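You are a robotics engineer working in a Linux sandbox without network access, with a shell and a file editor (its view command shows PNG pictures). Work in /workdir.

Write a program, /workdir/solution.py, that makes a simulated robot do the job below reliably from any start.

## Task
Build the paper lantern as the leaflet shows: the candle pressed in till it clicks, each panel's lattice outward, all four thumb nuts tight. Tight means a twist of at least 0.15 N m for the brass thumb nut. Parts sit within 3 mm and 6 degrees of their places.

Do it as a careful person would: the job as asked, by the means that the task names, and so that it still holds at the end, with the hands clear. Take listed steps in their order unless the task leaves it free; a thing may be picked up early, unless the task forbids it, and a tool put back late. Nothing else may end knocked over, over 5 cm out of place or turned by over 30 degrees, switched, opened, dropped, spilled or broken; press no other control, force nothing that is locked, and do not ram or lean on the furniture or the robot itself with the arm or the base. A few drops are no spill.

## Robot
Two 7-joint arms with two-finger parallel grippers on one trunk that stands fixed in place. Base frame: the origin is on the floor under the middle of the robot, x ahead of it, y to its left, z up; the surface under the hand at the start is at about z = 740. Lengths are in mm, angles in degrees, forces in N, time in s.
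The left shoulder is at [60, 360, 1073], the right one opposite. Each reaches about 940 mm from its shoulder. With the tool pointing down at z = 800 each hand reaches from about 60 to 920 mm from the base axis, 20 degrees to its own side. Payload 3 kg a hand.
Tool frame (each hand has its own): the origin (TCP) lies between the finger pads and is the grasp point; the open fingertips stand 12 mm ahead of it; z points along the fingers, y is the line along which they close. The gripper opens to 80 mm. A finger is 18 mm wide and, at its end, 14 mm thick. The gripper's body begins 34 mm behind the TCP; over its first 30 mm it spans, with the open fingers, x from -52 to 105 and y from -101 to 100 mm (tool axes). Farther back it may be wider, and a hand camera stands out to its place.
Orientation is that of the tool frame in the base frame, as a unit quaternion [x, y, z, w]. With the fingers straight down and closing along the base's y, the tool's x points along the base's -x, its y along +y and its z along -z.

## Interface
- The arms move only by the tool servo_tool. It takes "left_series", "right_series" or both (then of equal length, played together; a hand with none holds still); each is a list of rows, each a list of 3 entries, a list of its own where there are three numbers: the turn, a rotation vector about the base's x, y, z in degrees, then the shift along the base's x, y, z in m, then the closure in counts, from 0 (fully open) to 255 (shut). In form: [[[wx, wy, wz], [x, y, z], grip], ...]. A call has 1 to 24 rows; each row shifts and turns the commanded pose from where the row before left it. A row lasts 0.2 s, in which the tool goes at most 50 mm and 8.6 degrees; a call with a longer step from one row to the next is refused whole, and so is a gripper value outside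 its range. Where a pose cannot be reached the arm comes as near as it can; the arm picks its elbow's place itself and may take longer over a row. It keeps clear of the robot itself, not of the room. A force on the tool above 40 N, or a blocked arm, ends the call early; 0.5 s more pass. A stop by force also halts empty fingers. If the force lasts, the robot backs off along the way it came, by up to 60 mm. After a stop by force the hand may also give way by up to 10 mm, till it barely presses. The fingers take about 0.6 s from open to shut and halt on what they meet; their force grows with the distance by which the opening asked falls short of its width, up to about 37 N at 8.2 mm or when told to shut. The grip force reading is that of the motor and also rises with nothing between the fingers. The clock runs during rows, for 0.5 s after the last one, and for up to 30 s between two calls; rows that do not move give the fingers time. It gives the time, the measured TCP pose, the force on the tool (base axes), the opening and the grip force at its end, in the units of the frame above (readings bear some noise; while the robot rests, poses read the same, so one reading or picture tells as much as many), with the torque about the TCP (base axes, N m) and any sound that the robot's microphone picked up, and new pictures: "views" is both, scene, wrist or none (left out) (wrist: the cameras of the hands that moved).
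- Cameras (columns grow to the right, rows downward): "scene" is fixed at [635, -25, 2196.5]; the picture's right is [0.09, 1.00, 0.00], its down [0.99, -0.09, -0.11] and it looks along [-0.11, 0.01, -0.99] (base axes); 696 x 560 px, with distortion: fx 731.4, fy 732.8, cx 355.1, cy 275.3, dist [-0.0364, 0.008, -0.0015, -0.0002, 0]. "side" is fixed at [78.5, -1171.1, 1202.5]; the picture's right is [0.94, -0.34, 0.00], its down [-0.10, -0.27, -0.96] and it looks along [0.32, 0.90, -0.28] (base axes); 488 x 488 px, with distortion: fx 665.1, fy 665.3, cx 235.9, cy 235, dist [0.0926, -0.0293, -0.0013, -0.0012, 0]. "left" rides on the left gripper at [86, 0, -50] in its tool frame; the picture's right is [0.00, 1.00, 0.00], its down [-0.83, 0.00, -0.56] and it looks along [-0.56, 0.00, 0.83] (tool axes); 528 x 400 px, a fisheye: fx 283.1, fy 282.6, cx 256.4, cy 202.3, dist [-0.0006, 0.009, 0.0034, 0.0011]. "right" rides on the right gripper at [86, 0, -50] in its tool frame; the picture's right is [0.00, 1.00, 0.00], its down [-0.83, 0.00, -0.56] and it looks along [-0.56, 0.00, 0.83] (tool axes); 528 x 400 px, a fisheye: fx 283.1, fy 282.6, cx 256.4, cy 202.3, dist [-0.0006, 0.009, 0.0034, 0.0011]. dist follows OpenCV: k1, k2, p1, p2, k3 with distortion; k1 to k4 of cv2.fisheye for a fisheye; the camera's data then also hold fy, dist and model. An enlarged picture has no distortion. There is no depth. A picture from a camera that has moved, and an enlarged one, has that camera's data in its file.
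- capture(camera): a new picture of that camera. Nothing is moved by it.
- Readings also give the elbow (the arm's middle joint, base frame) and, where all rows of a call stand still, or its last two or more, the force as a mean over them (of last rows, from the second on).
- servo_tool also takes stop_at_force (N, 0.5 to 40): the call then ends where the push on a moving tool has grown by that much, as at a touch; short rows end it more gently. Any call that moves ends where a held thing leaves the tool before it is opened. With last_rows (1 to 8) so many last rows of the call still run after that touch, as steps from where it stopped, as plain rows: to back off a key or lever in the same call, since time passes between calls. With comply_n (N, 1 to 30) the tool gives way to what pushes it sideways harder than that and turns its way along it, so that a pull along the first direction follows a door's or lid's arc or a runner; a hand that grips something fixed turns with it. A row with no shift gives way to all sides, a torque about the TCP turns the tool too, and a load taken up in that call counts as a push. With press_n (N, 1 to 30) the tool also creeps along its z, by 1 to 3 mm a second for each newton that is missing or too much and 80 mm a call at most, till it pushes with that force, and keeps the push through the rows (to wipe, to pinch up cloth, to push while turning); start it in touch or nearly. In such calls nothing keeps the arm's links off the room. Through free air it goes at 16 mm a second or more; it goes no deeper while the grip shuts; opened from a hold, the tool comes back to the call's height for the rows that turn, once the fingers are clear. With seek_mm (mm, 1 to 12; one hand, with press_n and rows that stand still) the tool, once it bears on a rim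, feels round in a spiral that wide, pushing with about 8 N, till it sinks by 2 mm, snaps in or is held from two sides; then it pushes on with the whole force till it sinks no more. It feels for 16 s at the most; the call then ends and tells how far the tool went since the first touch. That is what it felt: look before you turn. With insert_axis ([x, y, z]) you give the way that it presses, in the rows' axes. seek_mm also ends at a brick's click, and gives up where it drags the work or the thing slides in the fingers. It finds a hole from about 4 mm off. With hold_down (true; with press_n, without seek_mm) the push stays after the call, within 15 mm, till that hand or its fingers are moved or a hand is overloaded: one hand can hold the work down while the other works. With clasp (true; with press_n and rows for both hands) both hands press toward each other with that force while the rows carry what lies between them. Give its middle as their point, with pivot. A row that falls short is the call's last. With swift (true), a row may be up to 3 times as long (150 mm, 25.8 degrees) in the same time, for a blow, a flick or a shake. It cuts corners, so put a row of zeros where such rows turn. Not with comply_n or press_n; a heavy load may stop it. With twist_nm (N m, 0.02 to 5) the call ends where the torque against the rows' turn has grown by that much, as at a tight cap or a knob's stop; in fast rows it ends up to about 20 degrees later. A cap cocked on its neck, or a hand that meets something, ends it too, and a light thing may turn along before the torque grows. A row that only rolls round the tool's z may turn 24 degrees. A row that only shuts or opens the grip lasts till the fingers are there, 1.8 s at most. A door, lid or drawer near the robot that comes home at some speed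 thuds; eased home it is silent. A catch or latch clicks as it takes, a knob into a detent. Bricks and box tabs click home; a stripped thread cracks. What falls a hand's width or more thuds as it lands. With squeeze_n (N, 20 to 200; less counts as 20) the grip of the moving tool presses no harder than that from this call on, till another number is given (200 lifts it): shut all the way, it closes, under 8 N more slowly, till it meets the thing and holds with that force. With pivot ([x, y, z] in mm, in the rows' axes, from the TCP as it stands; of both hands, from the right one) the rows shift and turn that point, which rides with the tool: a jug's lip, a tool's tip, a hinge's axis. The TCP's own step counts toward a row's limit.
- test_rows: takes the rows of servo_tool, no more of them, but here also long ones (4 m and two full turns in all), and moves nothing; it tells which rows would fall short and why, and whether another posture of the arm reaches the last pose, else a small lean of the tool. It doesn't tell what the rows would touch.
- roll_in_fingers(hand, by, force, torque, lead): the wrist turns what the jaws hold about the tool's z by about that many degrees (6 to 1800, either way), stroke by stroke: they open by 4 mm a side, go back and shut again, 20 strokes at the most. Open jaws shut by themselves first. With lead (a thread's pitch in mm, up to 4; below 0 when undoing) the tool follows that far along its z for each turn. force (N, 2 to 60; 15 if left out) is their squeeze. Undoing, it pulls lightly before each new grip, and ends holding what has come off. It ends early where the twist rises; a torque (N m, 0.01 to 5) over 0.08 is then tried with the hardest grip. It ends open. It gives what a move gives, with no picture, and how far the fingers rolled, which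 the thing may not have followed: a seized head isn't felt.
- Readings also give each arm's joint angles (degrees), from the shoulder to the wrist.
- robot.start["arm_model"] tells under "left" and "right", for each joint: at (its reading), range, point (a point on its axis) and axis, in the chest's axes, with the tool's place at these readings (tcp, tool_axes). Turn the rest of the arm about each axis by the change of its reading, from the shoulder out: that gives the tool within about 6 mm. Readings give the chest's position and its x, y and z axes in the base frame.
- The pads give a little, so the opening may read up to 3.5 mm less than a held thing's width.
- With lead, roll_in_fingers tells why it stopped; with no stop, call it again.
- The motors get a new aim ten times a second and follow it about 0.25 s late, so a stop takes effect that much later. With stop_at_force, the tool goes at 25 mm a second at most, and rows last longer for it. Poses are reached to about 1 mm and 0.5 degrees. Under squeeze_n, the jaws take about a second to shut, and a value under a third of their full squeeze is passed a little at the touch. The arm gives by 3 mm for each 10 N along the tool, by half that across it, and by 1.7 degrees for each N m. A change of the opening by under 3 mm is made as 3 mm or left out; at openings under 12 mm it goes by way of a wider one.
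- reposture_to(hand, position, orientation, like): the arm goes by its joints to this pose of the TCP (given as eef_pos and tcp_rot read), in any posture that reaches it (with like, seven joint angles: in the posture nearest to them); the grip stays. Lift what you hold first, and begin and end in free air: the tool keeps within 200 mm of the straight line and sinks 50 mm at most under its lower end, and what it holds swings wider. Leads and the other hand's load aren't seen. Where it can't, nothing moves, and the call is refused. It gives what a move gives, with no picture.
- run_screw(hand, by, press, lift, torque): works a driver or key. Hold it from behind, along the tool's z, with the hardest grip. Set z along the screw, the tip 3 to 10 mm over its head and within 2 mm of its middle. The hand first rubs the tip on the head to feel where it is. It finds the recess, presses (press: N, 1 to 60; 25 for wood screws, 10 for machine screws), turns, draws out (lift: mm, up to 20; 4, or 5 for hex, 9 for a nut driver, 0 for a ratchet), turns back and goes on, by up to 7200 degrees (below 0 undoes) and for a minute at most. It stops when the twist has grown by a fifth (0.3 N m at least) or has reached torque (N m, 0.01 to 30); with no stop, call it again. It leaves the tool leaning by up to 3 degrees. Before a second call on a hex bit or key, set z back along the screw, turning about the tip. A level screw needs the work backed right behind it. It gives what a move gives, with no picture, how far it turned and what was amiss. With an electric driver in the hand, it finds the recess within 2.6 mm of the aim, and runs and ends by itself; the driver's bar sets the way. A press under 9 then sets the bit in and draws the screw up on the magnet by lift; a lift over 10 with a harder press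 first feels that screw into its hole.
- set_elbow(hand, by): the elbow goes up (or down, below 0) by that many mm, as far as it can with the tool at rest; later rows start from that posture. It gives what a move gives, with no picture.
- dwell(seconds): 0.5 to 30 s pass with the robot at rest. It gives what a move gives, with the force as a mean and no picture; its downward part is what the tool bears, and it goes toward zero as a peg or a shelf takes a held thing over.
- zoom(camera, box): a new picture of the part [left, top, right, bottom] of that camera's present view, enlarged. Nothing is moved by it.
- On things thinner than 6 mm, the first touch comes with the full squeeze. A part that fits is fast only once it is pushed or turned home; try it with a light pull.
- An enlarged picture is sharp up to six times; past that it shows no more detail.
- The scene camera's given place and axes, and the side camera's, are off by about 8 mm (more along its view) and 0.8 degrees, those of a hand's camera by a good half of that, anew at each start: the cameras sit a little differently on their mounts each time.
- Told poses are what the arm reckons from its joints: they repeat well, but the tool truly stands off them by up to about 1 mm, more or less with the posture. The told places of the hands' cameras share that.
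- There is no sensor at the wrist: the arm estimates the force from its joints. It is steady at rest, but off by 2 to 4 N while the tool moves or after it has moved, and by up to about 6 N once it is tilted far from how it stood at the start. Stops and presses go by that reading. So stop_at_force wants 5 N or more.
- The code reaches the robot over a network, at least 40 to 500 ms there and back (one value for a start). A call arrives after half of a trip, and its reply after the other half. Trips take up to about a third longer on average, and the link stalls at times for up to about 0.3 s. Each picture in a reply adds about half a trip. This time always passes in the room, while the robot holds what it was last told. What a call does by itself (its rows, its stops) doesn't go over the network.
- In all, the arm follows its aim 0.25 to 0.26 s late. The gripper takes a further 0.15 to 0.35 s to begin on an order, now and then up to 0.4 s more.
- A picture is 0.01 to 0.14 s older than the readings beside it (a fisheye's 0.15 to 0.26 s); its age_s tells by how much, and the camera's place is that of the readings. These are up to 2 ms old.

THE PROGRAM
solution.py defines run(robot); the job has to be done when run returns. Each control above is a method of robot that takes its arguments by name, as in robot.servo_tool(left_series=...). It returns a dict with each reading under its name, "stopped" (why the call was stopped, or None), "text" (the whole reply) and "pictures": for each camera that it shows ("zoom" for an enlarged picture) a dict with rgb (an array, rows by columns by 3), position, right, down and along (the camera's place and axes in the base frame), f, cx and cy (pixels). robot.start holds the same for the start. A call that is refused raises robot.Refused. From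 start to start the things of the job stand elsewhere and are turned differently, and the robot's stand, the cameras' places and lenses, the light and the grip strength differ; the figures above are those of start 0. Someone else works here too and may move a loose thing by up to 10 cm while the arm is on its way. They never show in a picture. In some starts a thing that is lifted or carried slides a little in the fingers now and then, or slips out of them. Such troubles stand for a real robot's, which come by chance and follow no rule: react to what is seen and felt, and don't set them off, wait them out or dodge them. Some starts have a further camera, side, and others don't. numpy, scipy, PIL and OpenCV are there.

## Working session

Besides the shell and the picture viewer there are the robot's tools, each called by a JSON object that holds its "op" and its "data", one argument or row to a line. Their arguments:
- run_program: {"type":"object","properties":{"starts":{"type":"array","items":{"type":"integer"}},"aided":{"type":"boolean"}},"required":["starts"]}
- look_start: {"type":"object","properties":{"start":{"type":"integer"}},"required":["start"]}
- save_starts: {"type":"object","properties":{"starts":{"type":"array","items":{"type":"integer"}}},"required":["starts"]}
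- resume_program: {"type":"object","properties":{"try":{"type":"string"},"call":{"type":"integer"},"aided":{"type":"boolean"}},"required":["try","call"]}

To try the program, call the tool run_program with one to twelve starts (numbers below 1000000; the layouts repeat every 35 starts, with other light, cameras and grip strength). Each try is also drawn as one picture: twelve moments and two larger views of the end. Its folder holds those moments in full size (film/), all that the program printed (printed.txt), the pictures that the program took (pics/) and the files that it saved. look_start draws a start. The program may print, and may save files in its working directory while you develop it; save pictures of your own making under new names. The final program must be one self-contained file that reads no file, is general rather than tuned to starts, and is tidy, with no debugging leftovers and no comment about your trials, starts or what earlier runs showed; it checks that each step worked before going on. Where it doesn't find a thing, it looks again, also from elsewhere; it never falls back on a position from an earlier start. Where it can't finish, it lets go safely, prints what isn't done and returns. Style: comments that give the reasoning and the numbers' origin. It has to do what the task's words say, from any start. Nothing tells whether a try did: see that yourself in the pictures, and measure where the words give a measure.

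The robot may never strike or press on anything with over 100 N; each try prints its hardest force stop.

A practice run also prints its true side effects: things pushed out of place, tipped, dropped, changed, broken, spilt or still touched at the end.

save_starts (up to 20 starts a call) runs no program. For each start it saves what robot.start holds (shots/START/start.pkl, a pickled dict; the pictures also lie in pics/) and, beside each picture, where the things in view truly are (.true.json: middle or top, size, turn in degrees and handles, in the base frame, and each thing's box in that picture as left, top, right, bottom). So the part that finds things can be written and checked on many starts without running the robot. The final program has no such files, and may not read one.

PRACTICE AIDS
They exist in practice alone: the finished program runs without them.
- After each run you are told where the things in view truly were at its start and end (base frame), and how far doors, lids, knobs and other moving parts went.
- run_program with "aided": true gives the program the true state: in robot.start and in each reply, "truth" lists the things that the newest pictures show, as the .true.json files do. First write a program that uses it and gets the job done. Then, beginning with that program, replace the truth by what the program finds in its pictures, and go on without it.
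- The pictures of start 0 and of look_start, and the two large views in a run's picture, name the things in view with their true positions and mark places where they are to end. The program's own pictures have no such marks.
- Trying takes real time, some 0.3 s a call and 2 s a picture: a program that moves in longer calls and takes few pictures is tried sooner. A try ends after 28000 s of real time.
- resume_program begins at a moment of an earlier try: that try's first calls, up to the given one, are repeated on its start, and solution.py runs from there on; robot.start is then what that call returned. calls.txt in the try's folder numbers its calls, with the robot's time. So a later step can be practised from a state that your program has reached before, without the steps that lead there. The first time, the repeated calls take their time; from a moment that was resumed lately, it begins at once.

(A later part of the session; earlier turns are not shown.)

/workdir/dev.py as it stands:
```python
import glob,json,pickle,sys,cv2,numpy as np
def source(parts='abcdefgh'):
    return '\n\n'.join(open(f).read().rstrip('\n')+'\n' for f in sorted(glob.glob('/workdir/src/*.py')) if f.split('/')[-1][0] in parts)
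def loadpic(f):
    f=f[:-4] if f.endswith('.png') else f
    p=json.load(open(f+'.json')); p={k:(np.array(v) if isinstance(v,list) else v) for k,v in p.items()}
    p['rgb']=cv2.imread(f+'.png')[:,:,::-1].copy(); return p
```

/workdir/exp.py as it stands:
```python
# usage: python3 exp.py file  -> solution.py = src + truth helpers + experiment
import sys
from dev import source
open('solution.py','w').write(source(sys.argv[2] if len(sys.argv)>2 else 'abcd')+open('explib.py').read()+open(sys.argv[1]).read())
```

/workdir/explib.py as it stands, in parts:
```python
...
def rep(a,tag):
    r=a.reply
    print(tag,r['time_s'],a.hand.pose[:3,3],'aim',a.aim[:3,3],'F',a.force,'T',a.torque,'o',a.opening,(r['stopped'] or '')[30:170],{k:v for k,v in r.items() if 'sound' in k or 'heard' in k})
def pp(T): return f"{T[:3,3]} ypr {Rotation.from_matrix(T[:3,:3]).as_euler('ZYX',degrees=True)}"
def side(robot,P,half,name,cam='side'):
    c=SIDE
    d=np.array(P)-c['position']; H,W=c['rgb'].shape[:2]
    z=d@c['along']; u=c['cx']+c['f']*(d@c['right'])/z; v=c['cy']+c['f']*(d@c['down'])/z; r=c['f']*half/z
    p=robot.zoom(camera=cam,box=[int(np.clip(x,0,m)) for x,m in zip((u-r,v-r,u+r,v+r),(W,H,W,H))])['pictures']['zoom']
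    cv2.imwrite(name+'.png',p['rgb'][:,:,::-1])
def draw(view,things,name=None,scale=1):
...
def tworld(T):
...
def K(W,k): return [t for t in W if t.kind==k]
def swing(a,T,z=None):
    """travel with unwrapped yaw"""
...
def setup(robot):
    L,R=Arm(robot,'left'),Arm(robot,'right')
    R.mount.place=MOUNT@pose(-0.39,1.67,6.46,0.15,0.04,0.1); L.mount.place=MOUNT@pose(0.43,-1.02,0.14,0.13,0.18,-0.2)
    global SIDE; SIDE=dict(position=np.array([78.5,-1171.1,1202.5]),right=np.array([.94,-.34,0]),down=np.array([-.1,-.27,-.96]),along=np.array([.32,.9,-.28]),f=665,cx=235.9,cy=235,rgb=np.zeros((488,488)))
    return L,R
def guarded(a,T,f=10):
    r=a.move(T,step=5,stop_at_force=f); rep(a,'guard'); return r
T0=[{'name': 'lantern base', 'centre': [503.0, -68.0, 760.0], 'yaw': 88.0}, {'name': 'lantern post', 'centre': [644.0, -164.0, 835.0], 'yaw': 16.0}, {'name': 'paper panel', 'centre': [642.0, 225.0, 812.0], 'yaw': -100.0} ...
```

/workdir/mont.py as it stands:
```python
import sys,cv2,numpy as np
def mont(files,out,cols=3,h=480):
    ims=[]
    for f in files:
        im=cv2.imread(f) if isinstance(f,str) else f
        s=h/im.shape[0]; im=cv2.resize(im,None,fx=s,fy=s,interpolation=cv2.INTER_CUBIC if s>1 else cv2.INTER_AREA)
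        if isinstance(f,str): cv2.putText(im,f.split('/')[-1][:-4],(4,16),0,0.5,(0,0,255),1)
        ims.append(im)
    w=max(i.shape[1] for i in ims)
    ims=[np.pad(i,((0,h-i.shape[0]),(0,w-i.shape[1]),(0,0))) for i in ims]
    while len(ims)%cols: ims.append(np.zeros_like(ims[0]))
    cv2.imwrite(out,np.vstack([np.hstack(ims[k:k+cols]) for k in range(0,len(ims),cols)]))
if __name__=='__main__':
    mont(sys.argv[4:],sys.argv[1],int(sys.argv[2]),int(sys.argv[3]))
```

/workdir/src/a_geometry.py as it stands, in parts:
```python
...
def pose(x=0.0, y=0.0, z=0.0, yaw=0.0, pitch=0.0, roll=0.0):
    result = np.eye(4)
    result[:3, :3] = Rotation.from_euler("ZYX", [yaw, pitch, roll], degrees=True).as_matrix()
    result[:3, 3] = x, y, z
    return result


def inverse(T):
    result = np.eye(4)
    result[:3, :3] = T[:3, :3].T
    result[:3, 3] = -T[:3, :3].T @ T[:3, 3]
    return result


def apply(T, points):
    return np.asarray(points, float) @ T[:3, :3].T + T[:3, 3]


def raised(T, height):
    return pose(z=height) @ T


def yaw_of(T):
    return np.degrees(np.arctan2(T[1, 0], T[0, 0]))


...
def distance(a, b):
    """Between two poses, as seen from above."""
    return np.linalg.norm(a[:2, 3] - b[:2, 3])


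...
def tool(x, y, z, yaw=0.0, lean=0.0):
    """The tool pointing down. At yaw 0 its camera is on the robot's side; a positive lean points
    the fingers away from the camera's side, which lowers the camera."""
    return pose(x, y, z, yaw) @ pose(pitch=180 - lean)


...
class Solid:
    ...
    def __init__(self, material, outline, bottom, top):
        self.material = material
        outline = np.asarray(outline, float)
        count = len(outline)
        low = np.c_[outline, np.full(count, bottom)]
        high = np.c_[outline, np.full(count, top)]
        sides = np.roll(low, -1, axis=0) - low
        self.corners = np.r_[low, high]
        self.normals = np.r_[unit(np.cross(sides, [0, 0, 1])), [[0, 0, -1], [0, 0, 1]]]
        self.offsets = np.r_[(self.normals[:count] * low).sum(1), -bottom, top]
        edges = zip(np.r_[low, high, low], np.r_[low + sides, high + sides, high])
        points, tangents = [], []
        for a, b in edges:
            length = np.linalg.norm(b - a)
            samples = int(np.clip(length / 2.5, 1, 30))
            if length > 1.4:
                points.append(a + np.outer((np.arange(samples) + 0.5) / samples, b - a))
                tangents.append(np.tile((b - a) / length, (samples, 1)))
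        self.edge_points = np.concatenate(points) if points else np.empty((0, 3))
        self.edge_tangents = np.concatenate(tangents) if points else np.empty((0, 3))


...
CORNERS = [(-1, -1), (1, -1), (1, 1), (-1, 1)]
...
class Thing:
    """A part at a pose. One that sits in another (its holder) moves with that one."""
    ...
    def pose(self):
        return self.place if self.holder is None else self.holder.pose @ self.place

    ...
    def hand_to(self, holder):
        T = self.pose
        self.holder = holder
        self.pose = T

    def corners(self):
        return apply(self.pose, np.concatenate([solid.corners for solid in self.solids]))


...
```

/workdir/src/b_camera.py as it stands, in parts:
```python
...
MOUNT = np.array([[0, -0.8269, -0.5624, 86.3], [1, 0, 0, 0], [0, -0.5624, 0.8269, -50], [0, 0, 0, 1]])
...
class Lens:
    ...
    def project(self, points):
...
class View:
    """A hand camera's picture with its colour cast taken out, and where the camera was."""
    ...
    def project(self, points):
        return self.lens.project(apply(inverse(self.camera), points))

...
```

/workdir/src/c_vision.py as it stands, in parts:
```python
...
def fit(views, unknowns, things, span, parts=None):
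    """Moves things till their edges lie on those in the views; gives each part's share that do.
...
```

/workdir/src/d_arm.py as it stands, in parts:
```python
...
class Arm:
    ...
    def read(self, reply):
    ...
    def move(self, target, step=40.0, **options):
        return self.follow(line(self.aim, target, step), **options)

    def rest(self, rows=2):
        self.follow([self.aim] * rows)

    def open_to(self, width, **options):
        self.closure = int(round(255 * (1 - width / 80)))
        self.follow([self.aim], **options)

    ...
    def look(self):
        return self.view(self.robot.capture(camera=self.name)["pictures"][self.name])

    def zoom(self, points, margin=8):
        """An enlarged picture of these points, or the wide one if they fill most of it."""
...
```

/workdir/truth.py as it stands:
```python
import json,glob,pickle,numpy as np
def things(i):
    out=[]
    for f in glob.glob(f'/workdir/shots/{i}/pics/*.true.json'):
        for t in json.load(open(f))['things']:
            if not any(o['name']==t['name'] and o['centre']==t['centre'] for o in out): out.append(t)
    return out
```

View /workdir/view/a.png

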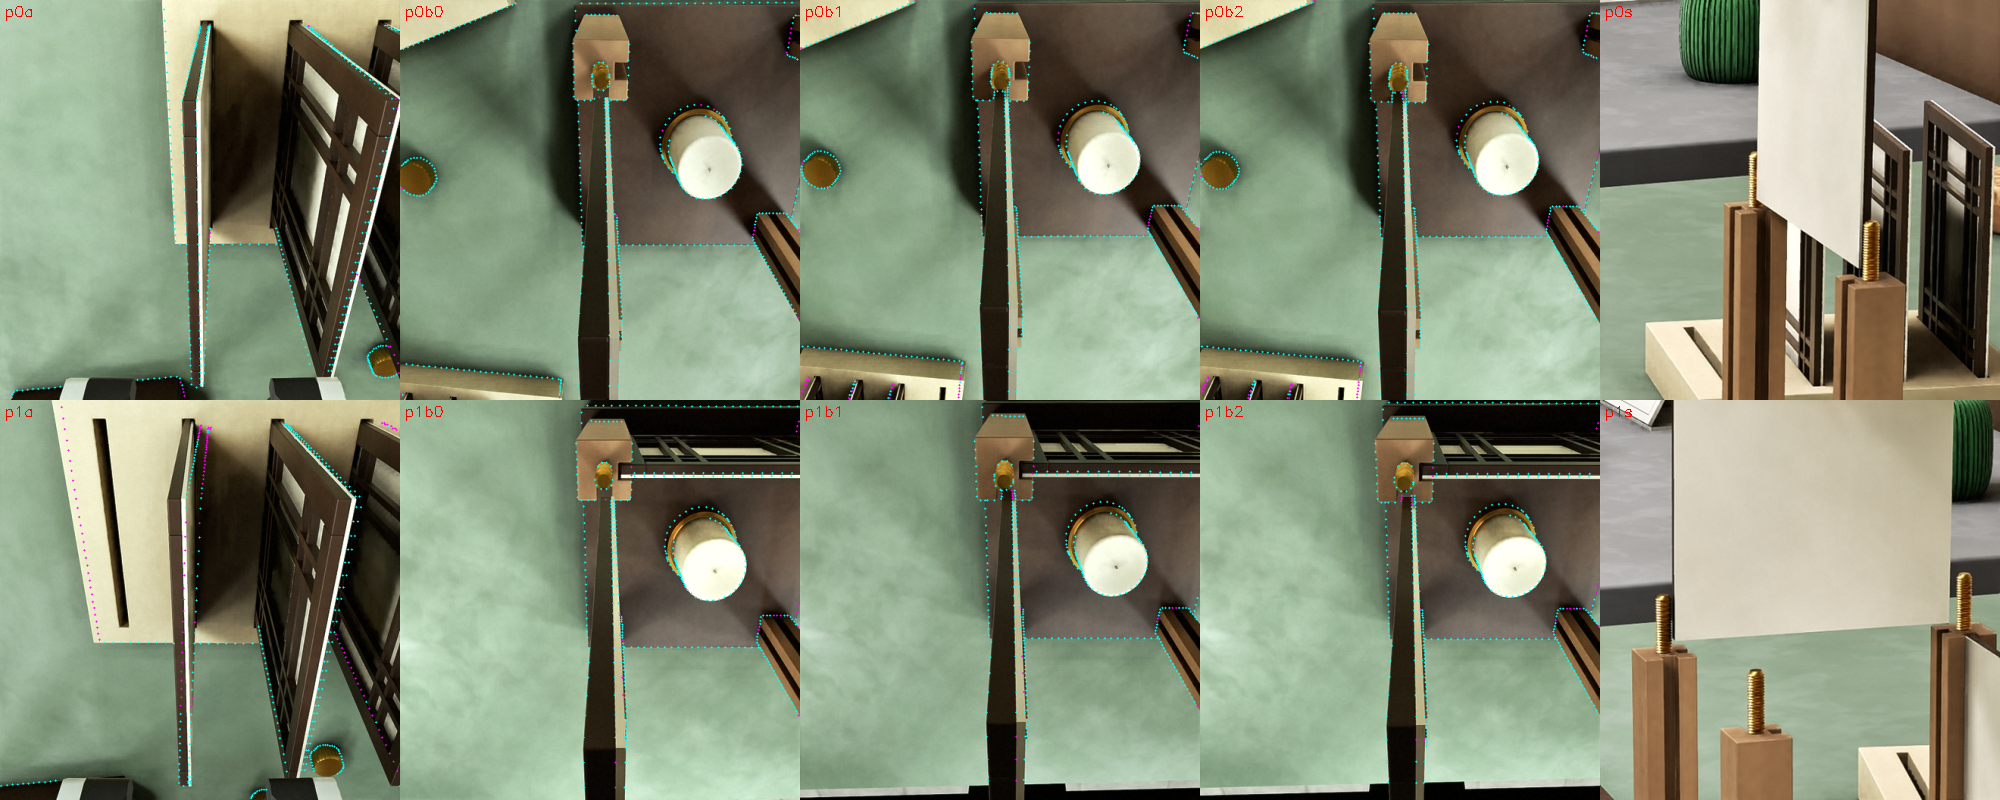

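```bash
cd /workdir && cat > e5.py <<'E'
def run(robot):
    L,R=setup(robot); a=L
    a.move(tool(520,60,1080,0)); a.rest()
    def seq(tag,d,n,**kw):
        out=[]
        for k in range(n):
            a.move(pose(*d)@a.aim,**kw); out.append(a.hand.pose[:3,3]-a.aim[:3,3])
        o=np.array(out); print(tag); 
        for j in range(3): print('  ',' '.join(f'{v:5.1f}' for v in o[:,j]))
    seq('still',(0,0,0),6)
    seq('down1',(0,0,-1),14)
    seq('down5',(0,0,-5),14)
    seq('down5g',(0,0,-5),10,stop_at_force=8)
    seq('y.3',(0,.3,0),14)
    seq('-y.3',(0,-.3,0),14)
    seq('x.3',(.3,0,0),14)
    seq('-x.3',(-.3,0,0),14)
    for rnd in range(2):
        out=[]
        for k in range(12):
            a.move(raised(a.aim,6)); a.move(raised(a.aim,-6)); out.append(a.hand.pose[:3,3]-a.aim[:3,3])
        print('updown'); o=np.array(out)
        for j in range(3): print('  ',' '.join(f'{v:5.1f}' for v in o[:,j]))
        a.move(pose(0,30,0)@a.aim)
E
python3 exp.py e5.py && python3 -c "import solution"
```

```text
(no output)
```

{"op": "resume_program", "data": {
  "try": "014_start0",
  "call": 90
}}

```text
start 0: the program ran to its end; ended at 299 s after 152 calls; force stops 0; side effects: none; picture: runs/016_start0/film.png
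truly, at the start (base frame, mm): lantern base middle [503.0, -68.0, 760.0], turned 88.0 degrees; lantern post middle [644.0, -164.0, 835.0], turned 16.0 degrees; paper panel middle [642.0, 225.0, 812.0], turned -100.0 degrees; lantern post middle [660.0, -221.0, 835.0], turned -74.0 degrees; paper panel middle [686.0, 217.0, 812.0], turned -100.0 degrees; lantern post middle [718.0, -205.0, 835.0], turned 106.0 degrees; paper panel middle [721.0, 211.0, 812.0], turned -100.0 degrees; lantern post middle [701.0, -147.0, 835.0], turned -164.0 degrees; paper panel middle [764.0, 204.0, 812.0], turned -100.0 degrees; lantern top frame middle [440.0, 354.0, 747.0], turned -92.0 degrees; candle middle [461.0, -413.0, 758.0], turned -143.0 degrees; brass thumb nut middle [752.0, 6.0, 748.0], turned -92.0 degrees; brass thumb nut middle [545.0, -182.0, 748.0], turned -176.0 degrees; brass thumb nut middle [671.0, -336.0, 748.0], turned -168.0 degrees; brass thumb nut middle [697.0, -45.0, 748.0], turned 90.0 degrees; panel stand middle [703.0, 214.0, 753.0], turned -100.0 degrees
truly, at the end (base frame, mm): lantern base middle [503.0, -68.0, 760.0], turned 88.0 degrees; lantern post middle [441.0, -125.0, 837.0], turned -2.0 degrees; paper panel middle [642.0, 225.0, 812.0], turned -100.0 degrees; lantern post middle [446.0, -5.0, 837.0], turned -92.0 degrees; paper panel middle [686.0, 217.0, 812.0], turned -100.0 degrees; lantern post middle [561.0, -130.0, 837.0], turned 87.0 degrees; paper panel middle [721.0, 211.0, 812.0], turned -100.0 degrees; lantern post middle [565.0, -10.0, 837.0], turned 178.0 degrees; paper panel middle [764.0, 204.0, 812.0], turned -100.0 degrees; lantern top frame middle [440.0, 354.0, 747.0], turned -92.0 degrees; candle middle [503.0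, -68.0, 800.0], turned 176.0 degrees; brass thumb nut middle [752.0, 6.0, 748.0], turned -92.0 degrees; brass thumb nut middle [545.0, -182.0, 748.0], turned -176.0 degrees; brass thumb nut middle [671.0, -336.0, 748.0], turned -168.0 degrees; brass thumb nut middle [697.0, -45.0, 748.0], turned 90.0 degrees; panel stand middle [703.0, 214.0, 753.0], turned -100.0 degrees
still
    -0.7  -0.7  -0.7  -0.7  -0.7  -0.7
     0.5   0.5   0.5   0.5   0.5   0.5
    -0.2  -0.2  -0.2  -0.2  -0.2  -0.2
down1
    -1.0  -0.8  -1.1  -0.8  -1.0  -0.8  -0.9  -0.9  -0.9  -1.0  -1.0  -1.0  -1.0  -0.9
     0.4   0.4   0.3   0.4   0.4   0.4   0.5   0.3   0.4   0.5   0.4   0.3   0.3   0.3
    -0.6  -0.6  -0.6  -0.5  -0.6  -0.6  -0.7  -0.6  -0.7  -0.9  -0.9  -0.7   0.1  -0.2
down5
    -0.9  -0.8  -1.3  -1.0  -0.8  -1.1  -0.9  -0.9  -0.7  -0.8  -0.9  -0.6  -0.8  -1.0
     0.2   0.1   0.3   0.0   0.2   0.3   0.2   0.2   0.0   0.0   0.2  -0.2   0.0   0.3
    -0.2  -0.6  -0.6  -0.7  -0.6   0.1  -0.5  -0.8  -0.4  -0.3  -0.2  -0.8  -0.8  -0.7
down5g
    -0.4  -0.6  -0.3  -0.6  -0.5  -0.1  -0.4  -0.3  -0.1  -0.9
     0.3   0.2   0.0   0.0  -0.1   0.1   0.5   0.3   0.1   0.4
    -0.5   0.0  -0.5  -0.2  -0.5  -0.3  -0.3  -0.7  -0.4  -0.3
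y.3
    -0.6  -0.6  -0.7  -0.7  -0.7  -0.5  -0.6  -0.5  -0.5  -0.5  -0.5  -0.5  -0.5  -0.5
     0.3   0.0   0.9   0.5   0.2   0.8   0.1   0.9   0.5   0.2   0.9   0.5   0.2  -0.1
    -0.5  -0.5  -0.3  -0.3  -0.3  -0.2  -0.3  -0.5  -0.5  -0.5  -0.5  -0.4  -0.5  -0.4
-y.3
    -0.5  -0.5  -0.5  -0.4  -0.4  -0.4  -0.4  -0.6  -0.6  -0.6  -0.7  -0.7  -0.7  -0.8
     0.2   0.5   0.8  -0.1   0.2   0.5   0.8   0.4   0.7   1.0   0.2   0.6   0.9   0.0
    -0.4  -0.4  -0.4  -0.4  -0.5  -0.4  -0.4  -0.4  -0.4  -0.4  -0.4  -0.4  -0.4  -0.3
x.3
    -1.1  -0.2  -0.4  -0.8  -1.0  -0.5  -0.9  -1.2  -0.2  -0.6  -0.9  -0.2  -0.5  -0.8
     0.1   0.2   0.2   0.2   0.2   0.0   0.0   0.0   1.3   1.2   1.2   0.9   0.9   0.9
    -0.3  -0.6  -0.5  -0.5  -0.5  -0.5  -0.4  -0.4  -0.4  -0.3  -0.3  -0.6  -0.5  -0.5
-x.3
    -0.5  -0.2   0.1  -0.7  -0.4  -0.1  -0.9  -0.6  -0.3  -0.5  -0.2  -0.7  -0.4  -0.1
     0.9   0.9   0.9   1.0   1.0   1.0   0.1   0.2   0.2   0.2   0.4   0.4   0.5   0.5
    -0.5  -0.5  -0.5  -0.2  -0.4  -0.3  -0.4  -0.5  -0.4  -0.4  -0.6  -0.4  -0.6  -0.5
updown
    -0.4  -0.2  -0.8  -0.5  -0.6  -0.4  -0.3  -0.4  -0.4  -0.2  -0.2  -1.0
     0.5   0.4   0.3   0.2   0.6   0.6   0.4   0.4   0.6   0.5   0.5   0.4
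    -0.8  -0.2  -0.7  -0.6  -0.3   0.0  -0.2  -0.3  -0.5   0.3  -0.1  -0.1
updown
    -0.2  -0.4  -0.6  -0.5  -0.7  -0.7  -0.7  -1.0  -0.8  -0.8  -0.8  -0.9
     0.2   0.2   0.1   0.0   0.3   0.0   0.3   0.1   0.3   0.2   0.3   0.3
    -0.1  -0.1  -0.5  -0.4  -0.3  -0.4  -0.5  -0.2  -0.3  -0.5   0.0  -0.4
```

```bash
cd /workdir && python3 - <<'E'
s=open('src/a_geometry.py').read()
s=s.replace('''            samples = int(np.clip(length / 2.5, 1, 30))
            if length > 1.4:
''','''            samples = int(np.clip(length / 2.5, 4 if count == 4 else 1, 30))
            if length > 0.9:
''')
open('src/a_geometry.py','w').write(s)
E
sed -n 91,112p runs/015_start0/calls.txt
cat > e6.py <<'E'
def run(robot):
    W=tworld(T0); base=K(W,'base')[0]; base.pose=pose(502.8,-67.2,740,87.7); c=K(W,'candle')[0]; c.pose=base.pose@pose(z=32.5)
    L,R=setup(robot); a=L
    posts=K(W,'post')
    for p,(i,j) in zip(posts,CORNERS): p.pose=base.pose@pose(60*i,60*j,30,np.degrees(np.arctan2(-j,-i))-45); p.hand_to(base)
    a.open_to(30); a.move(tool(560,230,1090,0)); a.look()
    p=sorted(K(W,'panel'),key=lambda t:t.pose[0,3])[0]
    x,y=p.pose[:2,3]; yaw=yaw_of(p.pose)
    swing(a,tool(x,y,930,yaw),1000)
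    v=a.zoom(p.corners())
    print(fit([v],[(p,[3,3,0,2,0,2],p.pose@pose(z=9))],W,5),pp(p.pose))
    G=p.pose@tool(0,0,121); a.move(G@pose(z=-30)); a.move(G); a.rest(); a.open_to(0,squeeze_n=200); rep(a,'shut'); p.hand_to(a.hand)
    a.move(G@pose(z=-30),10); rep(a,'lift')
    goal=base.pose@pose(0,-60,30)
    two=sorted(posts,key=lambda q:distance(q.pose,goal))[:2]
    swing(a,tool(500,150,1075,60),1075)
    v=a.zoom(apply(p.pose,[[54,-6,0],[54,6,0],[54,0,60],[60,0,0]])); v2=a.zoom(p.corners())
    print(fit([v,v2],[(p,[.7,1,.3,.4,.5,.1],a.hand.pose)],W,2),pp(tool(0,0,121)@p.place)); draw(v,[p],'h0'); draw(v2,[p],'h1')
    T=goal@inverse(p.place); swing(a,raised(T,158),1075)
    for k,(dx,dy) in enumerate([(0,0),(0,0),(.8,0),(1.5,0),(2.2,0),(0,0),(-.8,0),(-1.5,0),(-2.2,0),(0,0),(0,.6),(0,1.1),(0,1.6),(0,0),(0,-.6),(0,-1.1),(0,-1.6),(0,0)]):
        if k: 
            H=g@pose(dx,dy,132.5)@inverse(p.place); a.move(pose(*off)@H,10); a.rest(); off=off+0.4*(H[:3,3]-a.hand.pose[:3,3])
        else: off=np.zeros(3)
        tops=np.concatenate([apply(q.pose,[[i*14,j*14,z] for i,j in CORNERS for z in (100,152)]) for q in two])
        v=a.zoom(tops)
        sh=fit([v],[(q,[1,1,0,.2,.2,1]) for q in two],W,3 if k==0 else 1.5)
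        e=[apply(inverse(p.pose),apply(q.pose,[0,0,130])) for q in two]
        ends=np.array([apply(q.pose,[0,0,130]) for q in two]); d=ends[1]-ends[0]; d*=np.sign(d@goal[:3,0])
        g=pose(*ends.mean(0)[:2],770,np.degrees(np.arctan2(d[1],d[0])))
        if k:
            r=a.move(raised(a.aim,-9),1.5,stop_at_force=6); depth=900-p.pose[2,3]
            print((dx,dy),'tops',e[0],e[1],'STOP' if r else 'in',round(depth,1),a.force)
            a.move(raised(a.aim,depth+3),3)
E
python3 exp.py e6.py && python3 -c "import solution"
```

```text
91 147.3 s servo_tool
92 150.8 s servo_tool
93 151.1 s capture
94 157.0 s servo_tool
95 157.3 s zoom
96 158.9 s servo_tool
97 160.0 s servo_tool
98 161.6 s servo_tool
99 163.2 s servo_tool
100 168.7 s servo_tool
101 171.3 s servo_tool
102 171.6 s zoom
103 173.5 s servo_tool
104 174.7 s servo_tool
105 174.9 s zoom
106 176.3 s servo_tool
107 177.5 s servo_tool
108 177.8 s zoom
109 178.5 s zoom
110 180.0 s servo_tool
111 185.6 s servo_tool
112 186.6 s servo_tool
```

{"op": "resume_program", "data": {
  "try": "014_start0",
  "call": 90
}}

```text
start 0: the program ran to its end; ended at 281 s after 101 calls; force stops 0; side effects: lantern panel0 is still touched; picture: runs/017_start0/film.png
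truly, at the start (base frame, mm): lantern base middle [503.0, -68.0, 760.0], turned 88.0 degrees; lantern post middle [644.0, -164.0, 835.0], turned 16.0 degrees; paper panel middle [642.0, 225.0, 812.0], turned -100.0 degrees; lantern post middle [660.0, -221.0, 835.0], turned -74.0 degrees; paper panel middle [686.0, 217.0, 812.0], turned -100.0 degrees; lantern post middle [718.0, -205.0, 835.0], turned 106.0 degrees; paper panel middle [721.0, 211.0, 812.0], turned -100.0 degrees; lantern post middle [701.0, -147.0, 835.0], turned -164.0 degrees; paper panel middle [764.0, 204.0, 812.0], turned -100.0 degrees; lantern top frame middle [440.0, 354.0, 747.0], turned -92.0 degrees; candle middle [461.0, -413.0, 758.0], turned -143.0 degrees; brass thumb nut middle [752.0, 6.0, 748.0], turned -92.0 degrees; brass thumb nut middle [545.0, -182.0, 748.0], turned -176.0 degrees; brass thumb nut middle [671.0, -336.0, 748.0], turned -168.0 degrees; brass thumb nut middle [697.0, -45.0, 748.0], turned 90.0 degrees; panel stand middle [703.0, 214.0, 753.0], turned -100.0 degrees
truly, at the end (base frame, mm): lantern base middle [503.0, -68.0, 760.0], turned 88.0 degrees; lantern post middle [441.0, -125.0, 837.0], turned -2.0 degrees; paper panel middle [563.0, -70.0, 968.0], turned 88.0 degrees; lantern post middle [446.0, -5.0, 837.0], turned -92.0 degrees; paper panel middle [685.0, 217.0, 813.0], turned -100.0 degrees; lantern post middle [561.0, -130.0, 837.0], turned 87.0 degrees; paper panel middle [721.0, 211.0, 813.0], turned -100.0 degrees; lantern post middle [565.0, -10.0, 837.0], turned 178.0 degrees; paper panel middle [764.0, 204.0, 813.0], turned -100.0 degrees; lantern top frame middle [440.0, 354.0, 747.0], turned -92.0 degrees; candle middle [503.0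, -68.0, 800.0], turned 176.0 degrees; brass thumb nut middle [752.0, 6.0, 748.0], turned -92.0 degrees; brass thumb nut middle [545.0, -182.0, 748.0], turned -176.0 degrees; brass thumb nut middle [671.0, -336.0, 748.0], turned -168.0 degrees; brass thumb nut middle [697.0, -45.0, 748.0], turned 90.0 degrees; post stand middle [681.0, -184.0, 754.0], turned -74.0 degrees
[0.98] [643.02 224.16 748.  ] ypr [-99.76   0.     1.89]
shut 162.2 [639.3 223.5 868.9] aim [639.08 224.84 868.94] F [-0.9  0.2  0.9] T [-0.04 -0.4   0.2 ] o 4.5  {}
lift 163.8 [639.  224.1 898.8] aim [638.1  225.   898.92] F [-1.2 -0.3 -0.9] T [ 0.07 -0.2  -0.05] o 4.5  {}
[0.99] [-1.6  -0.12 -0.14] ypr [-0.    0.3   0.02]
(0, 0) tops [-59.33   0.14  -2.85] [61.42  0.32 -3.1 ] in 6.5 [-0.4 -0.6  1.1]
(0.8, 0) tops [-61.25  -0.24  -2.95] [59.91 -0.   -3.22] in 6.2 [-0.7  0.2  0.6]
(1.5, 0) tops [-61.76   0.1   -3.14] [58.97  0.2  -3.35] in 6.7 [-0.6 -0.6  2.3]
(2.2, 0) tops [-63.05  -0.18  -2.64] [57.65  0.01 -2.83] STOP 0.8 [-0.9 -0.6  0.3]
(0, 0) tops [-62.52  -0.06  -3.97] [58.43  0.07 -3.81] STOP 0.4 [-0.5 -1.2  1.6]
(-0.8, 0) tops [-59.54  -0.53  -3.48] [61.1  -0.46 -2.45] in 6.6 [-0.7 -0.6  1.9]
(-1.5, 0) tops [-58.51  -1.44  -3.58] [63.08 -1.42 -2.59] in 6.8 [-1.   0.   2.2]
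(-2.2, 0) tops [-58.77  -1.33  -4.08] [61.95 -1.22 -3.11] STOP 0.2 [-1.1  1.1  1.8]
(0, 0) tops [-61.76  -1.23  -2.33] [59.56 -1.6  -3.04] in 7.3 [-0.9 -0.5  1.2]
(0, 0.6) tops [-62.15  -1.83  -2.53] [58.24 -2.17 -3.26] STOP 0.7 [-0.5 -0.7  0.2]
(0, 1.1) tops [-60.95  -1.68  -3.03] [59.48 -2.05 -2.73] STOP 0.2 [ 0.6 -0.3  0.5]
(0, 1.6) tops [-61.37  -1.78  -3.14] [59.49 -1.3  -3.79] in 5.7 [-1.3 -0.6  1. ]
(0, 0) tops [-61.29  -0.58  -2.64] [59.63 -0.09 -3.28] in 6.4 [-0.6 -0.8  1.3]
(0, -0.6) tops [-61.13   0.4   -3.13] [59.64  0.89 -3.76] in 5.9 [-0.6 -0.3  1.8]
(0, -1.1) tops [-61.06   0.24  -2.53] [59.77  0.29 -3.18] in 6.9 [-0.8 -0.2  1.2]
(0, -1.6) tops [-61.32   1.65  -2.82] [59.5   2.11 -3.47] in 6.5 [-0.9 -0.9  0.9]
(0, 0) tops [-61.51  -0.25  -2.93] [59.14  0.3  -3.59] in 6.6 [-0.4 -0.5  1.2]
```

```bash
cd /workdir
cat > e7.py <<'E'
def run(robot):
    W=tworld(T0); base=K(W,'base')[0]; base.pose=pose(502.8,-67.2,740,87.7); c=K(W,'candle')[0]; c.pose=base.pose@pose(z=32.5)
    L,R=setup(robot); a=L
    posts=K(W,'post')
    for p,(i,j) in zip(posts,CORNERS): p.pose=base.pose@pose(60*i,60*j,30,np.degrees(np.arctan2(-j,-i))-45); p.hand_to(base)
    a.open_to(50); a.move(tool(560,230,1090,0)); a.look()
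    f=K(W,'frame')[0]; f.pose=f.pose@pose(yaw=90)
    G=f.pose@tool(0,62,15); swing(a,raised(G,130),1000); v=a.look()
    print(fit([v],[(f,[3,3,0,0,0,2])],W,5),pp(f.pose)); draw(v,[f],'f0',2)
    G=f.pose@tool(0,62,15); a.move(raised(G,20)); guarded(a,G); a.open_to(0,squeeze_n=200); rep(a,'shut'); f.hand_to(a.hand)
    a.move(raised(G,80)); a.rest(); rep(a,'lift'); v=a.look(); b=f.place
    print(fit([v],[(f,[1,1,1,1,1,1],a.hand.pose)],W,3),pp(inverse(b)@f.place)); draw(v,[f],'f1',2)
    goal=base.pose@pose(z=160,yaw=-90); T=goal@inverse(f.place)
    swing(a,raised(T,26),1000); v=a.look(); b=f.place
    print(fit([v],[(f,[1,1,1,1,1,1],a.hand.pose),(base,[1,1,0,0,0,.5])],W,3,parts=[f,base]+posts),pp(inverse(b)@f.place),pp(base.pose)); draw(v,[f]+W,'f2',2)
    side(robot,[503,-68,910],110,'f3')
    goal=base.pose@pose(z=160,yaw=-90); T=goal@inverse(f.place); a.move(raised(T,25))
    guarded(a,raised(T,-2),10); print(pp(T)); side(robot,[503,-68,910],110,'f4')
    a.open_to(50); f.hand_to(None); f.pose=goal; a.move(raised(a.aim,60)); swing(a,tool(400,560,1120,0))
    a=R; a.open_to(44); a.look()
    n=min(K(W,'nut'),key=lambda t:t.pose[1,3]); x,y=n.pose[:2,3]
    swing(a,tool(x,y,830,0),1000); v=a.zoom(n.corners(),14)
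    print(fit([v],[(n,[3,3,0,0,0,0])],W,5),pp(n.pose)); draw(v,[n],'n0')
    G=tool(*n.pose[:2,3],756,0); guarded(a,G); a.open_to(0,squeeze_n=200); rep(a,'shut'); n.hand_to(a.hand)
    a.move(raised(G,80)); a.rest(); v=a.zoom(n.corners(),14); b=n.place
    print(fit([v],[(n,[1,1,1,0,0,0],a.hand.pose)],W,3),pp(inverse(b)@n.place)); draw(v,[n],'n1')
    p=min(posts,key=lambda q:q.pose[0,3]+q.pose[1,3]); x,y=p.pose[:2,3]
    swing(a,tool(x,y,922+16+12,0),1000); v=a.zoom(np.r_[n.corners(),apply(p.pose,[[-20,-20,144],[20,20,144],[20,-20,144],[-20,20,144]])],14); draw(v,[n]+W,'n2')
    side(robot,[x,y,925],35,'n3')
    guarded(a,tool(x,y,925,0),6); side(robot,[x,y,925],35,'n4')
E
python3 exp.py e7.py && python3 -c "import solution"
```

```text
(no output)
```

{"op": "resume_program", "data": {
  "try": "014_start0",
  "call": 90
}}

```text
start 0: the program ran to its end; ended at 204 s after 34 calls; force stops 0; side effects: lantern knob2 is still touched; picture: runs/018_start0/film.png
truly, at the start (base frame, mm): lantern base middle [503.0, -68.0, 760.0], turned 88.0 degrees; lantern post middle [644.0, -164.0, 835.0], turned 16.0 degrees; paper panel middle [642.0, 225.0, 812.0], turned -100.0 degrees; lantern post middle [660.0, -221.0, 835.0], turned -74.0 degrees; paper panel middle [686.0, 217.0, 812.0], turned -100.0 degrees; lantern post middle [718.0, -205.0, 835.0], turned 106.0 degrees; paper panel middle [721.0, 211.0, 812.0], turned -100.0 degrees; lantern post middle [701.0, -147.0, 835.0], turned -164.0 degrees; paper panel middle [764.0, 204.0, 812.0], turned -100.0 degrees; lantern top frame middle [440.0, 354.0, 747.0], turned -92.0 degrees; candle middle [461.0, -413.0, 758.0], turned -143.0 degrees; brass thumb nut middle [752.0, 6.0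, 748.0], turned -92.0 degrees; brass thumb nut middle [545.0, -182.0, 748.0], turned -176.0 degrees; brass thumb nut middle [671.0, -336.0, 748.0], turned -168.0 degrees; brass thumb nut middle [697.0, -45.0, 748.0], turned 90.0 degrees; panel stand middle [703.0, 214.0, 753.0], turned -100.0 degrees
truly, at the end (base frame, mm): lantern base middle [503.0, -68.0, 760.0], turned 88.0 degrees; lantern post middle [441.0, -125.0, 837.0], turned -2.0 degrees; paper panel middle [642.0, 225.0, 812.0], turned -100.0 degrees; lantern post middle [446.0, -5.0, 837.0], turned -92.0 degrees; paper panel middle [686.0, 217.0, 812.0], turned -100.0 degrees; lantern post middle [561.0, -130.0, 837.0], turned 87.0 degrees; paper panel middle [721.0, 211.0, 812.0], turned -100.0 degrees; lantern post middle [565.0, -10.0, 837.0], turned 178.0 degrees; paper panel middle [764.0, 204.0, 812.0], turned -100.0 degrees; lantern top frame middle [503.0, -68.0, 907.0], turned -92.0 degrees; candle middle [503.0, -68.0, 800.0], turned 176.0 degrees; brass thumb nut middle [752.0, 6.0, 748.0], turned -92.0 degrees; brass thumb nut middle [545.0, -182.0, 748.0], turned -176.0 degrees; brass thumb nut middle [443.0, -125.0, 931.0], turned -167.0 degrees; brass thumb nut middle [697.0, -45.0, 748.0], turned 90.0 degrees; post stand middle [681.0, -184.0, 754.0], turned -74.0 degrees
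[1.] [439.58 354.34 740.  ] ypr [-1.92  0.    0.  ]
guard 159.2 [441.4 416.  754.7] aim [441.66 416.3  755.  ] F [ 0.3 -1.7  2.4] T [ 0.32 -0.06  0.  ] o 49.9  {}
shut 161.1 [441.3 415.9 754.7] aim [441.66 416.3  755.  ] F [-0.9 -0.7  0.6] T [ 0.11 -0.17 -0.01] o 25.4  {}
lift 163.7 [441.2 415.8 834.5] aim [441.66 416.3  835.  ] F [-0.6 -0.6 -0.4] T [ 0.07 -0.23  0.1 ] o 25.4  {}
[0.98] [ 0.5  -0.74 -0.39] ypr [-0.25 -0.24 -0.24]
[0.85 1.   0.96 0.   1.   0.96] [-0.1  -0.2   0.03] ypr [-0.26 -0.01 -0.03] [502.89 -67.65 740.  ] ypr [87.68  0.    0.  ]
guard 173.1 [505.1  -5.9 914.7] aim [504.18  -5.21 913.37] F [-1.2 -0.2  5.7] T [ 0.17 -0.05 -0.1 ] o 25.4  {}
[504.18  -5.21 915.37] ypr [178.05  -0.37 179.62]
[0.68] [ 667.73 -335.83  740.  ] ypr [-168.    0.    0.]
guard 191.8 [ 667.7 -336.1  756.2] aim [ 667.73 -335.83  756.  ] F [0.7 2.6 1.9] T [-0.33 -0.01 -0.04] o 44.0  {}
shut 193.6 [ 667.5 -335.6  756.1] aim [ 667.73 -335.83  756.  ] F [0.6 2.7 1.9] T [-0.28  0.   -0.03] o 22.6  {}
[0.97] [-2.37 -0.1  -2.05] ypr [0. 0. 0.]
guard 203.5 [ 441.  -125.6  939.1] aim [ 441.  -125.6  939.1] F [-1.  -0.2  1.7] T [-0.03 -0.02  0.23] o 22.6  the force on the tool changed by as much as was asked; the commanded pose now lies on the row's line, as far along as the tool got {}
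```

```bash
cd /workdir && python3 mont.py view/a.png 4 400 runs/018_start0/f[0-4].png runs/018_start0/n?.png; tail -3 runs/018_start0/calls.txt
```

```text
122 201.7 s zoom
123 203.5 s servo_tool
124 203.9 s zoom
```

View /workdir/view/a.png

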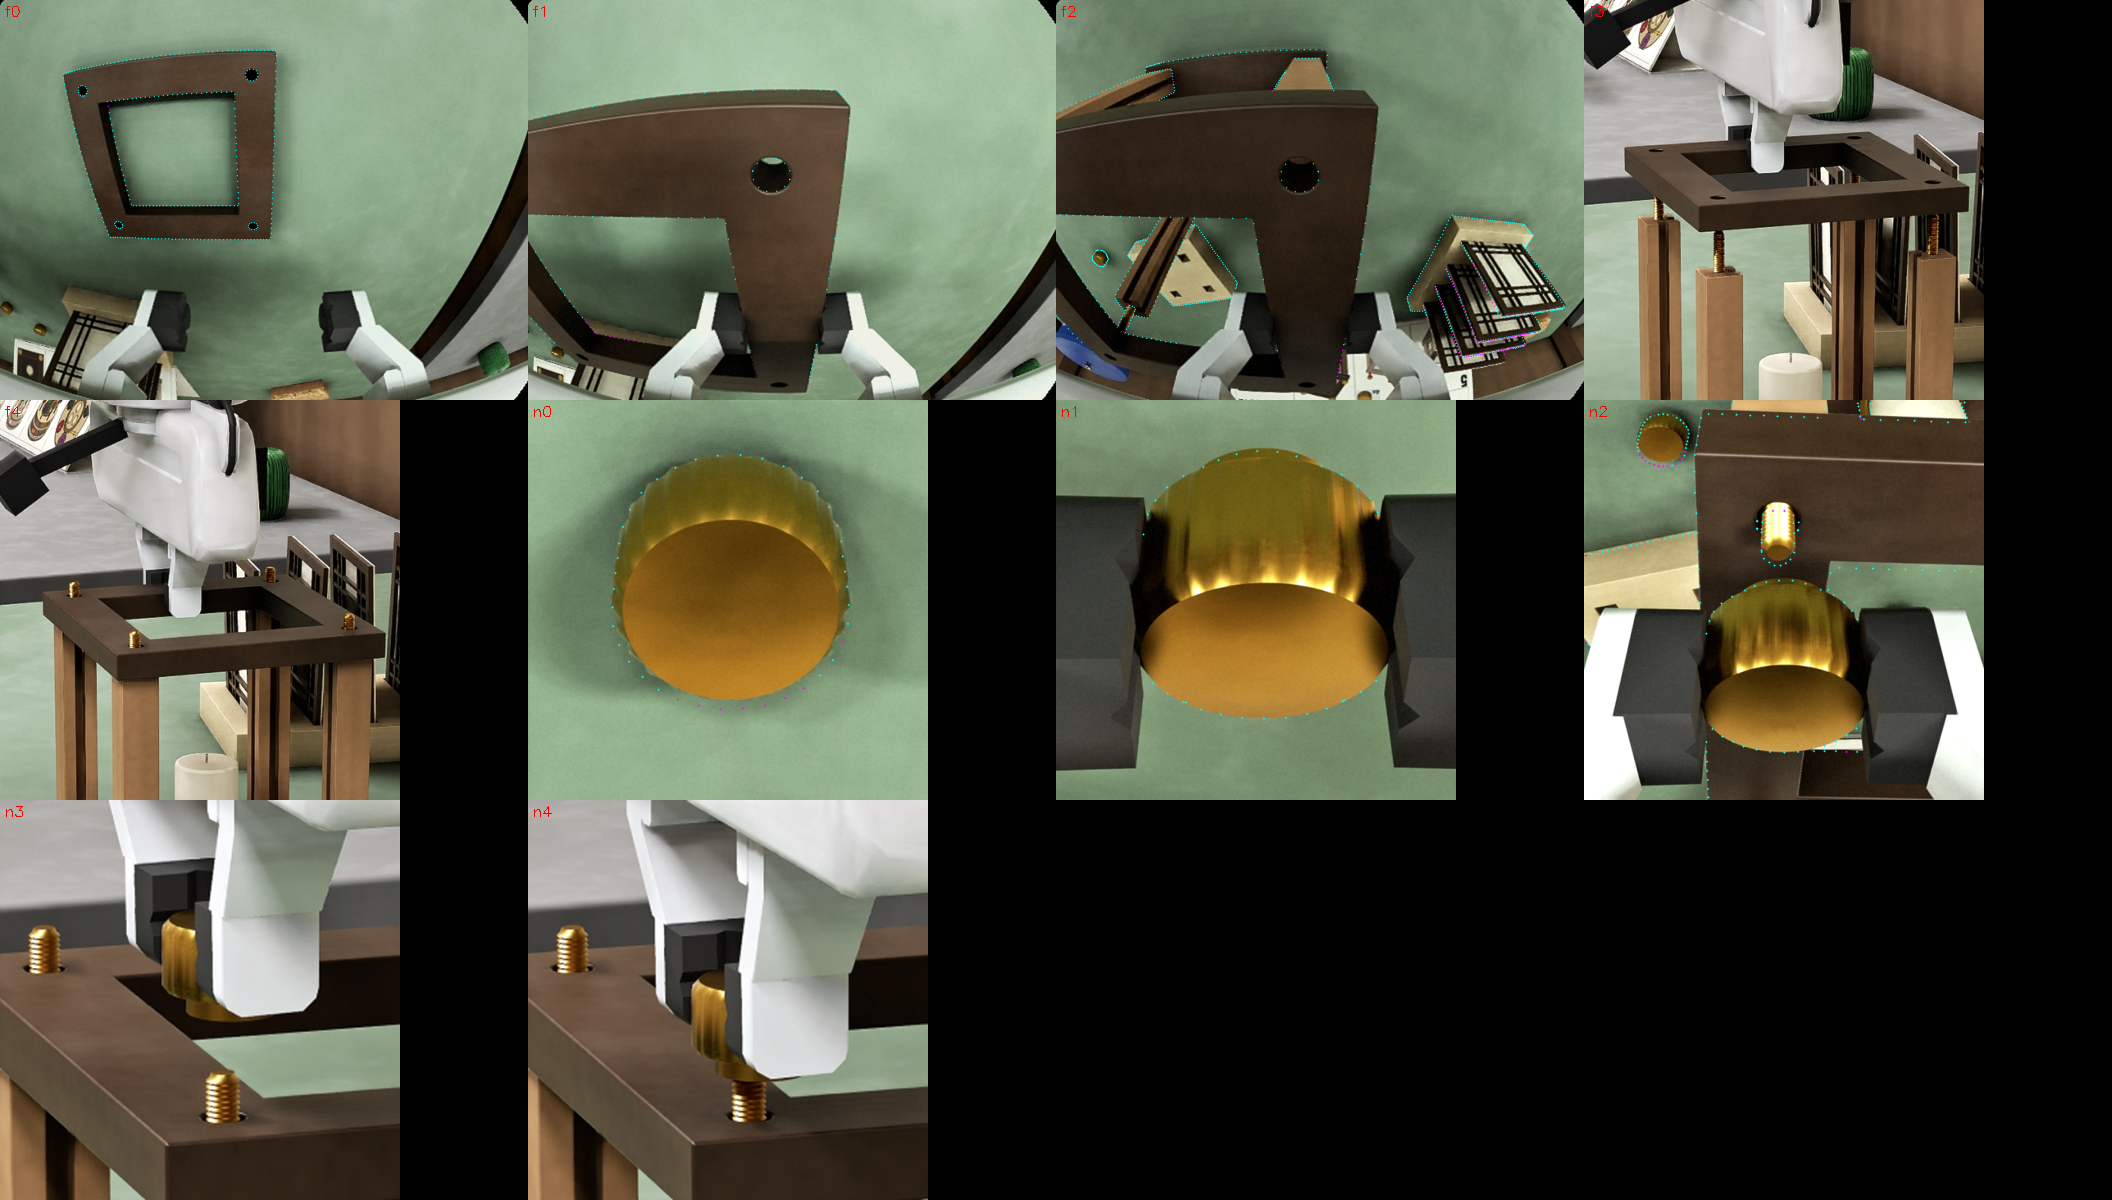

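```bash
cd /workdir && ls runs/018_start0/pics | tail -16; cat > t1.py <<'E'
from tw import *
from mont import mont
import glob
M=Thing('camera',MOUNT@pose(-0.39,1.67,6.46,0.15,0.04,0.1),solids=[])
fs=sorted(glob.glob('runs/018_start0/pics/*zoom.png'))
for f in fs: p=loadpic(f); print(f,p['position'],p['f'],p.get('age_s'))
p=loadpic(fs[2]); v=View(p,M,np.ones(3),[])
im=cv2.resize(p['rgb'][:,:,::-1],None,fx=1.5,fy=1.5)
a=np.linspace(0,6.28,200)
for r,z,c in ((12,0,(0,0,255)),(12,4,(0,255,255)),(10.5,17,(255,0,0)),(10.5,12,(255,255,255))):
    for u in v.project(np.c_[671+r*np.cos(a),-336+r*np.sin(a),740+z+0*a])*1.5: cv2.circle(im,tuple(u.astype(int)),1,c,-1)
cv2.imwrite('view/a.png',im)
E
python3 t1.py
```

```text
132_zoom.json
132_zoom.png
135_zoom.json
135_zoom.png
141_right.json
141_right.png
143_zoom.json
143_zoom.png
149_zoom.json
149_zoom.png
151_zoom.json
151_zoom.png
152_zoom.json
152_zoom.png
155_zoom.json
155_zoom.png
runs/018_start0/pics/132_zoom.png [   78.5 -1171.1  1202.5] 2684.4 0.029
runs/018_start0/pics/135_zoom.png [   78.5 -1171.1  1202.5] 2684.4 0.028
runs/018_start0/pics/143_zoom.png [ 583.1 -336.   879.1] 1865.3 0.171
runs/018_start0/pics/149_zoom.png [ 580.2 -335.7  885.5] 1250.9 0.173
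runs/018_start0/pics/151_zoom.png [ 353.9 -125.3  999.9] 805.4 0.166
runs/018_start0/pics/152_zoom.png [   78.5 -1171.1  1202.5] 7917.5 0.047
runs/018_start0/pics/155_zoom.png [   78.5 -1171.1  1202.5] 7917.5 0.054
```

View /workdir/view/a.png

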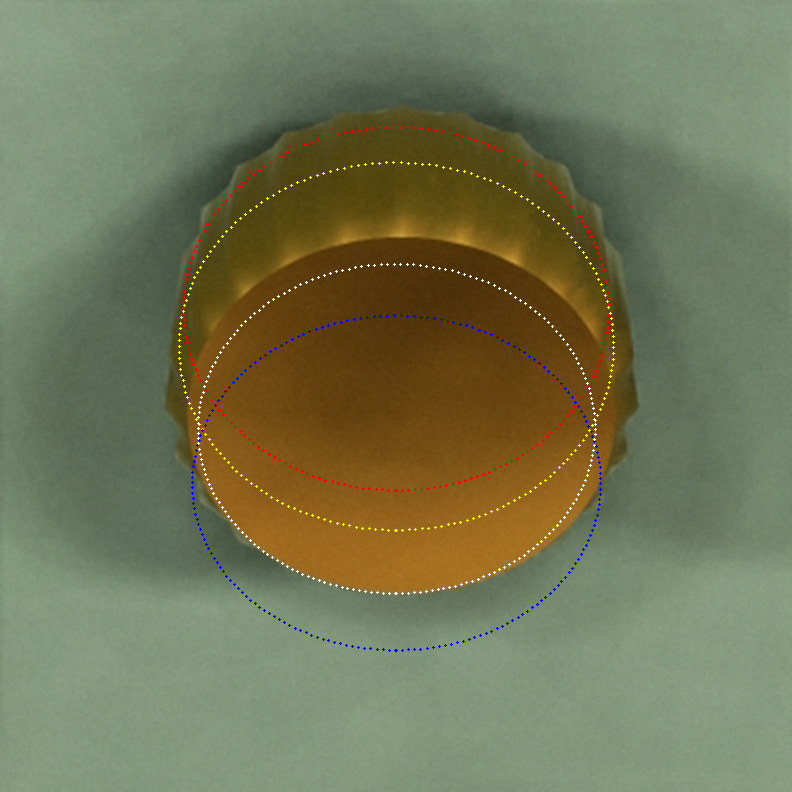

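```bash
cd /workdir && cat > e8.py <<'E'
def run(robot):
    L,R=setup(robot); a=R; a.closure=255
    a.move(raised(a.aim,4)); x,y=441-2,-125.3
    a.move(tool(x,y,943,0)); a.rest()
    guarded(a,tool(x,y,925,0),6); side(robot,[x,y,925],35,'n0')
    for k in range(4):
        r=robot.roll_in_fingers(hand='right',by=720,force=15,torque=0.25,lead=1.0); a.read(r); print(r['text'][:420].split('time_s')[0]); rep(a,'roll'); print([k for k in r if not k.startswith(('left','right'))])
        side(robot,[x,y,925],35,f'n{k+1}')
    a.aim=a.hand.pose; a.closure=100; a.move(raised(a.aim,60)); a.look()
    for k,yaw in enumerate((0,90,180,-60)):
        swing(a,tool(671,-336+0,830,yaw),1000) if 0 else None
    a=L; a.open_to(44); swing(R,tool(400,-560,1120,0)); a.look()
    for k,yaw in enumerate((-30,-120,60,-200)):
        swing(a,tool(697,-45+0,960,yaw) ,1000); a.move(raised(a.aim,0)); a.rest()
        a.zoom(Thing('nut',pose(697,-45,740)).corners(),14); a.zoom(Thing('nut',pose(752,6,740)).corners(),14)
E
python3 exp.py e8.py && python3 -c "import solution"
```

```text
(no output)
```

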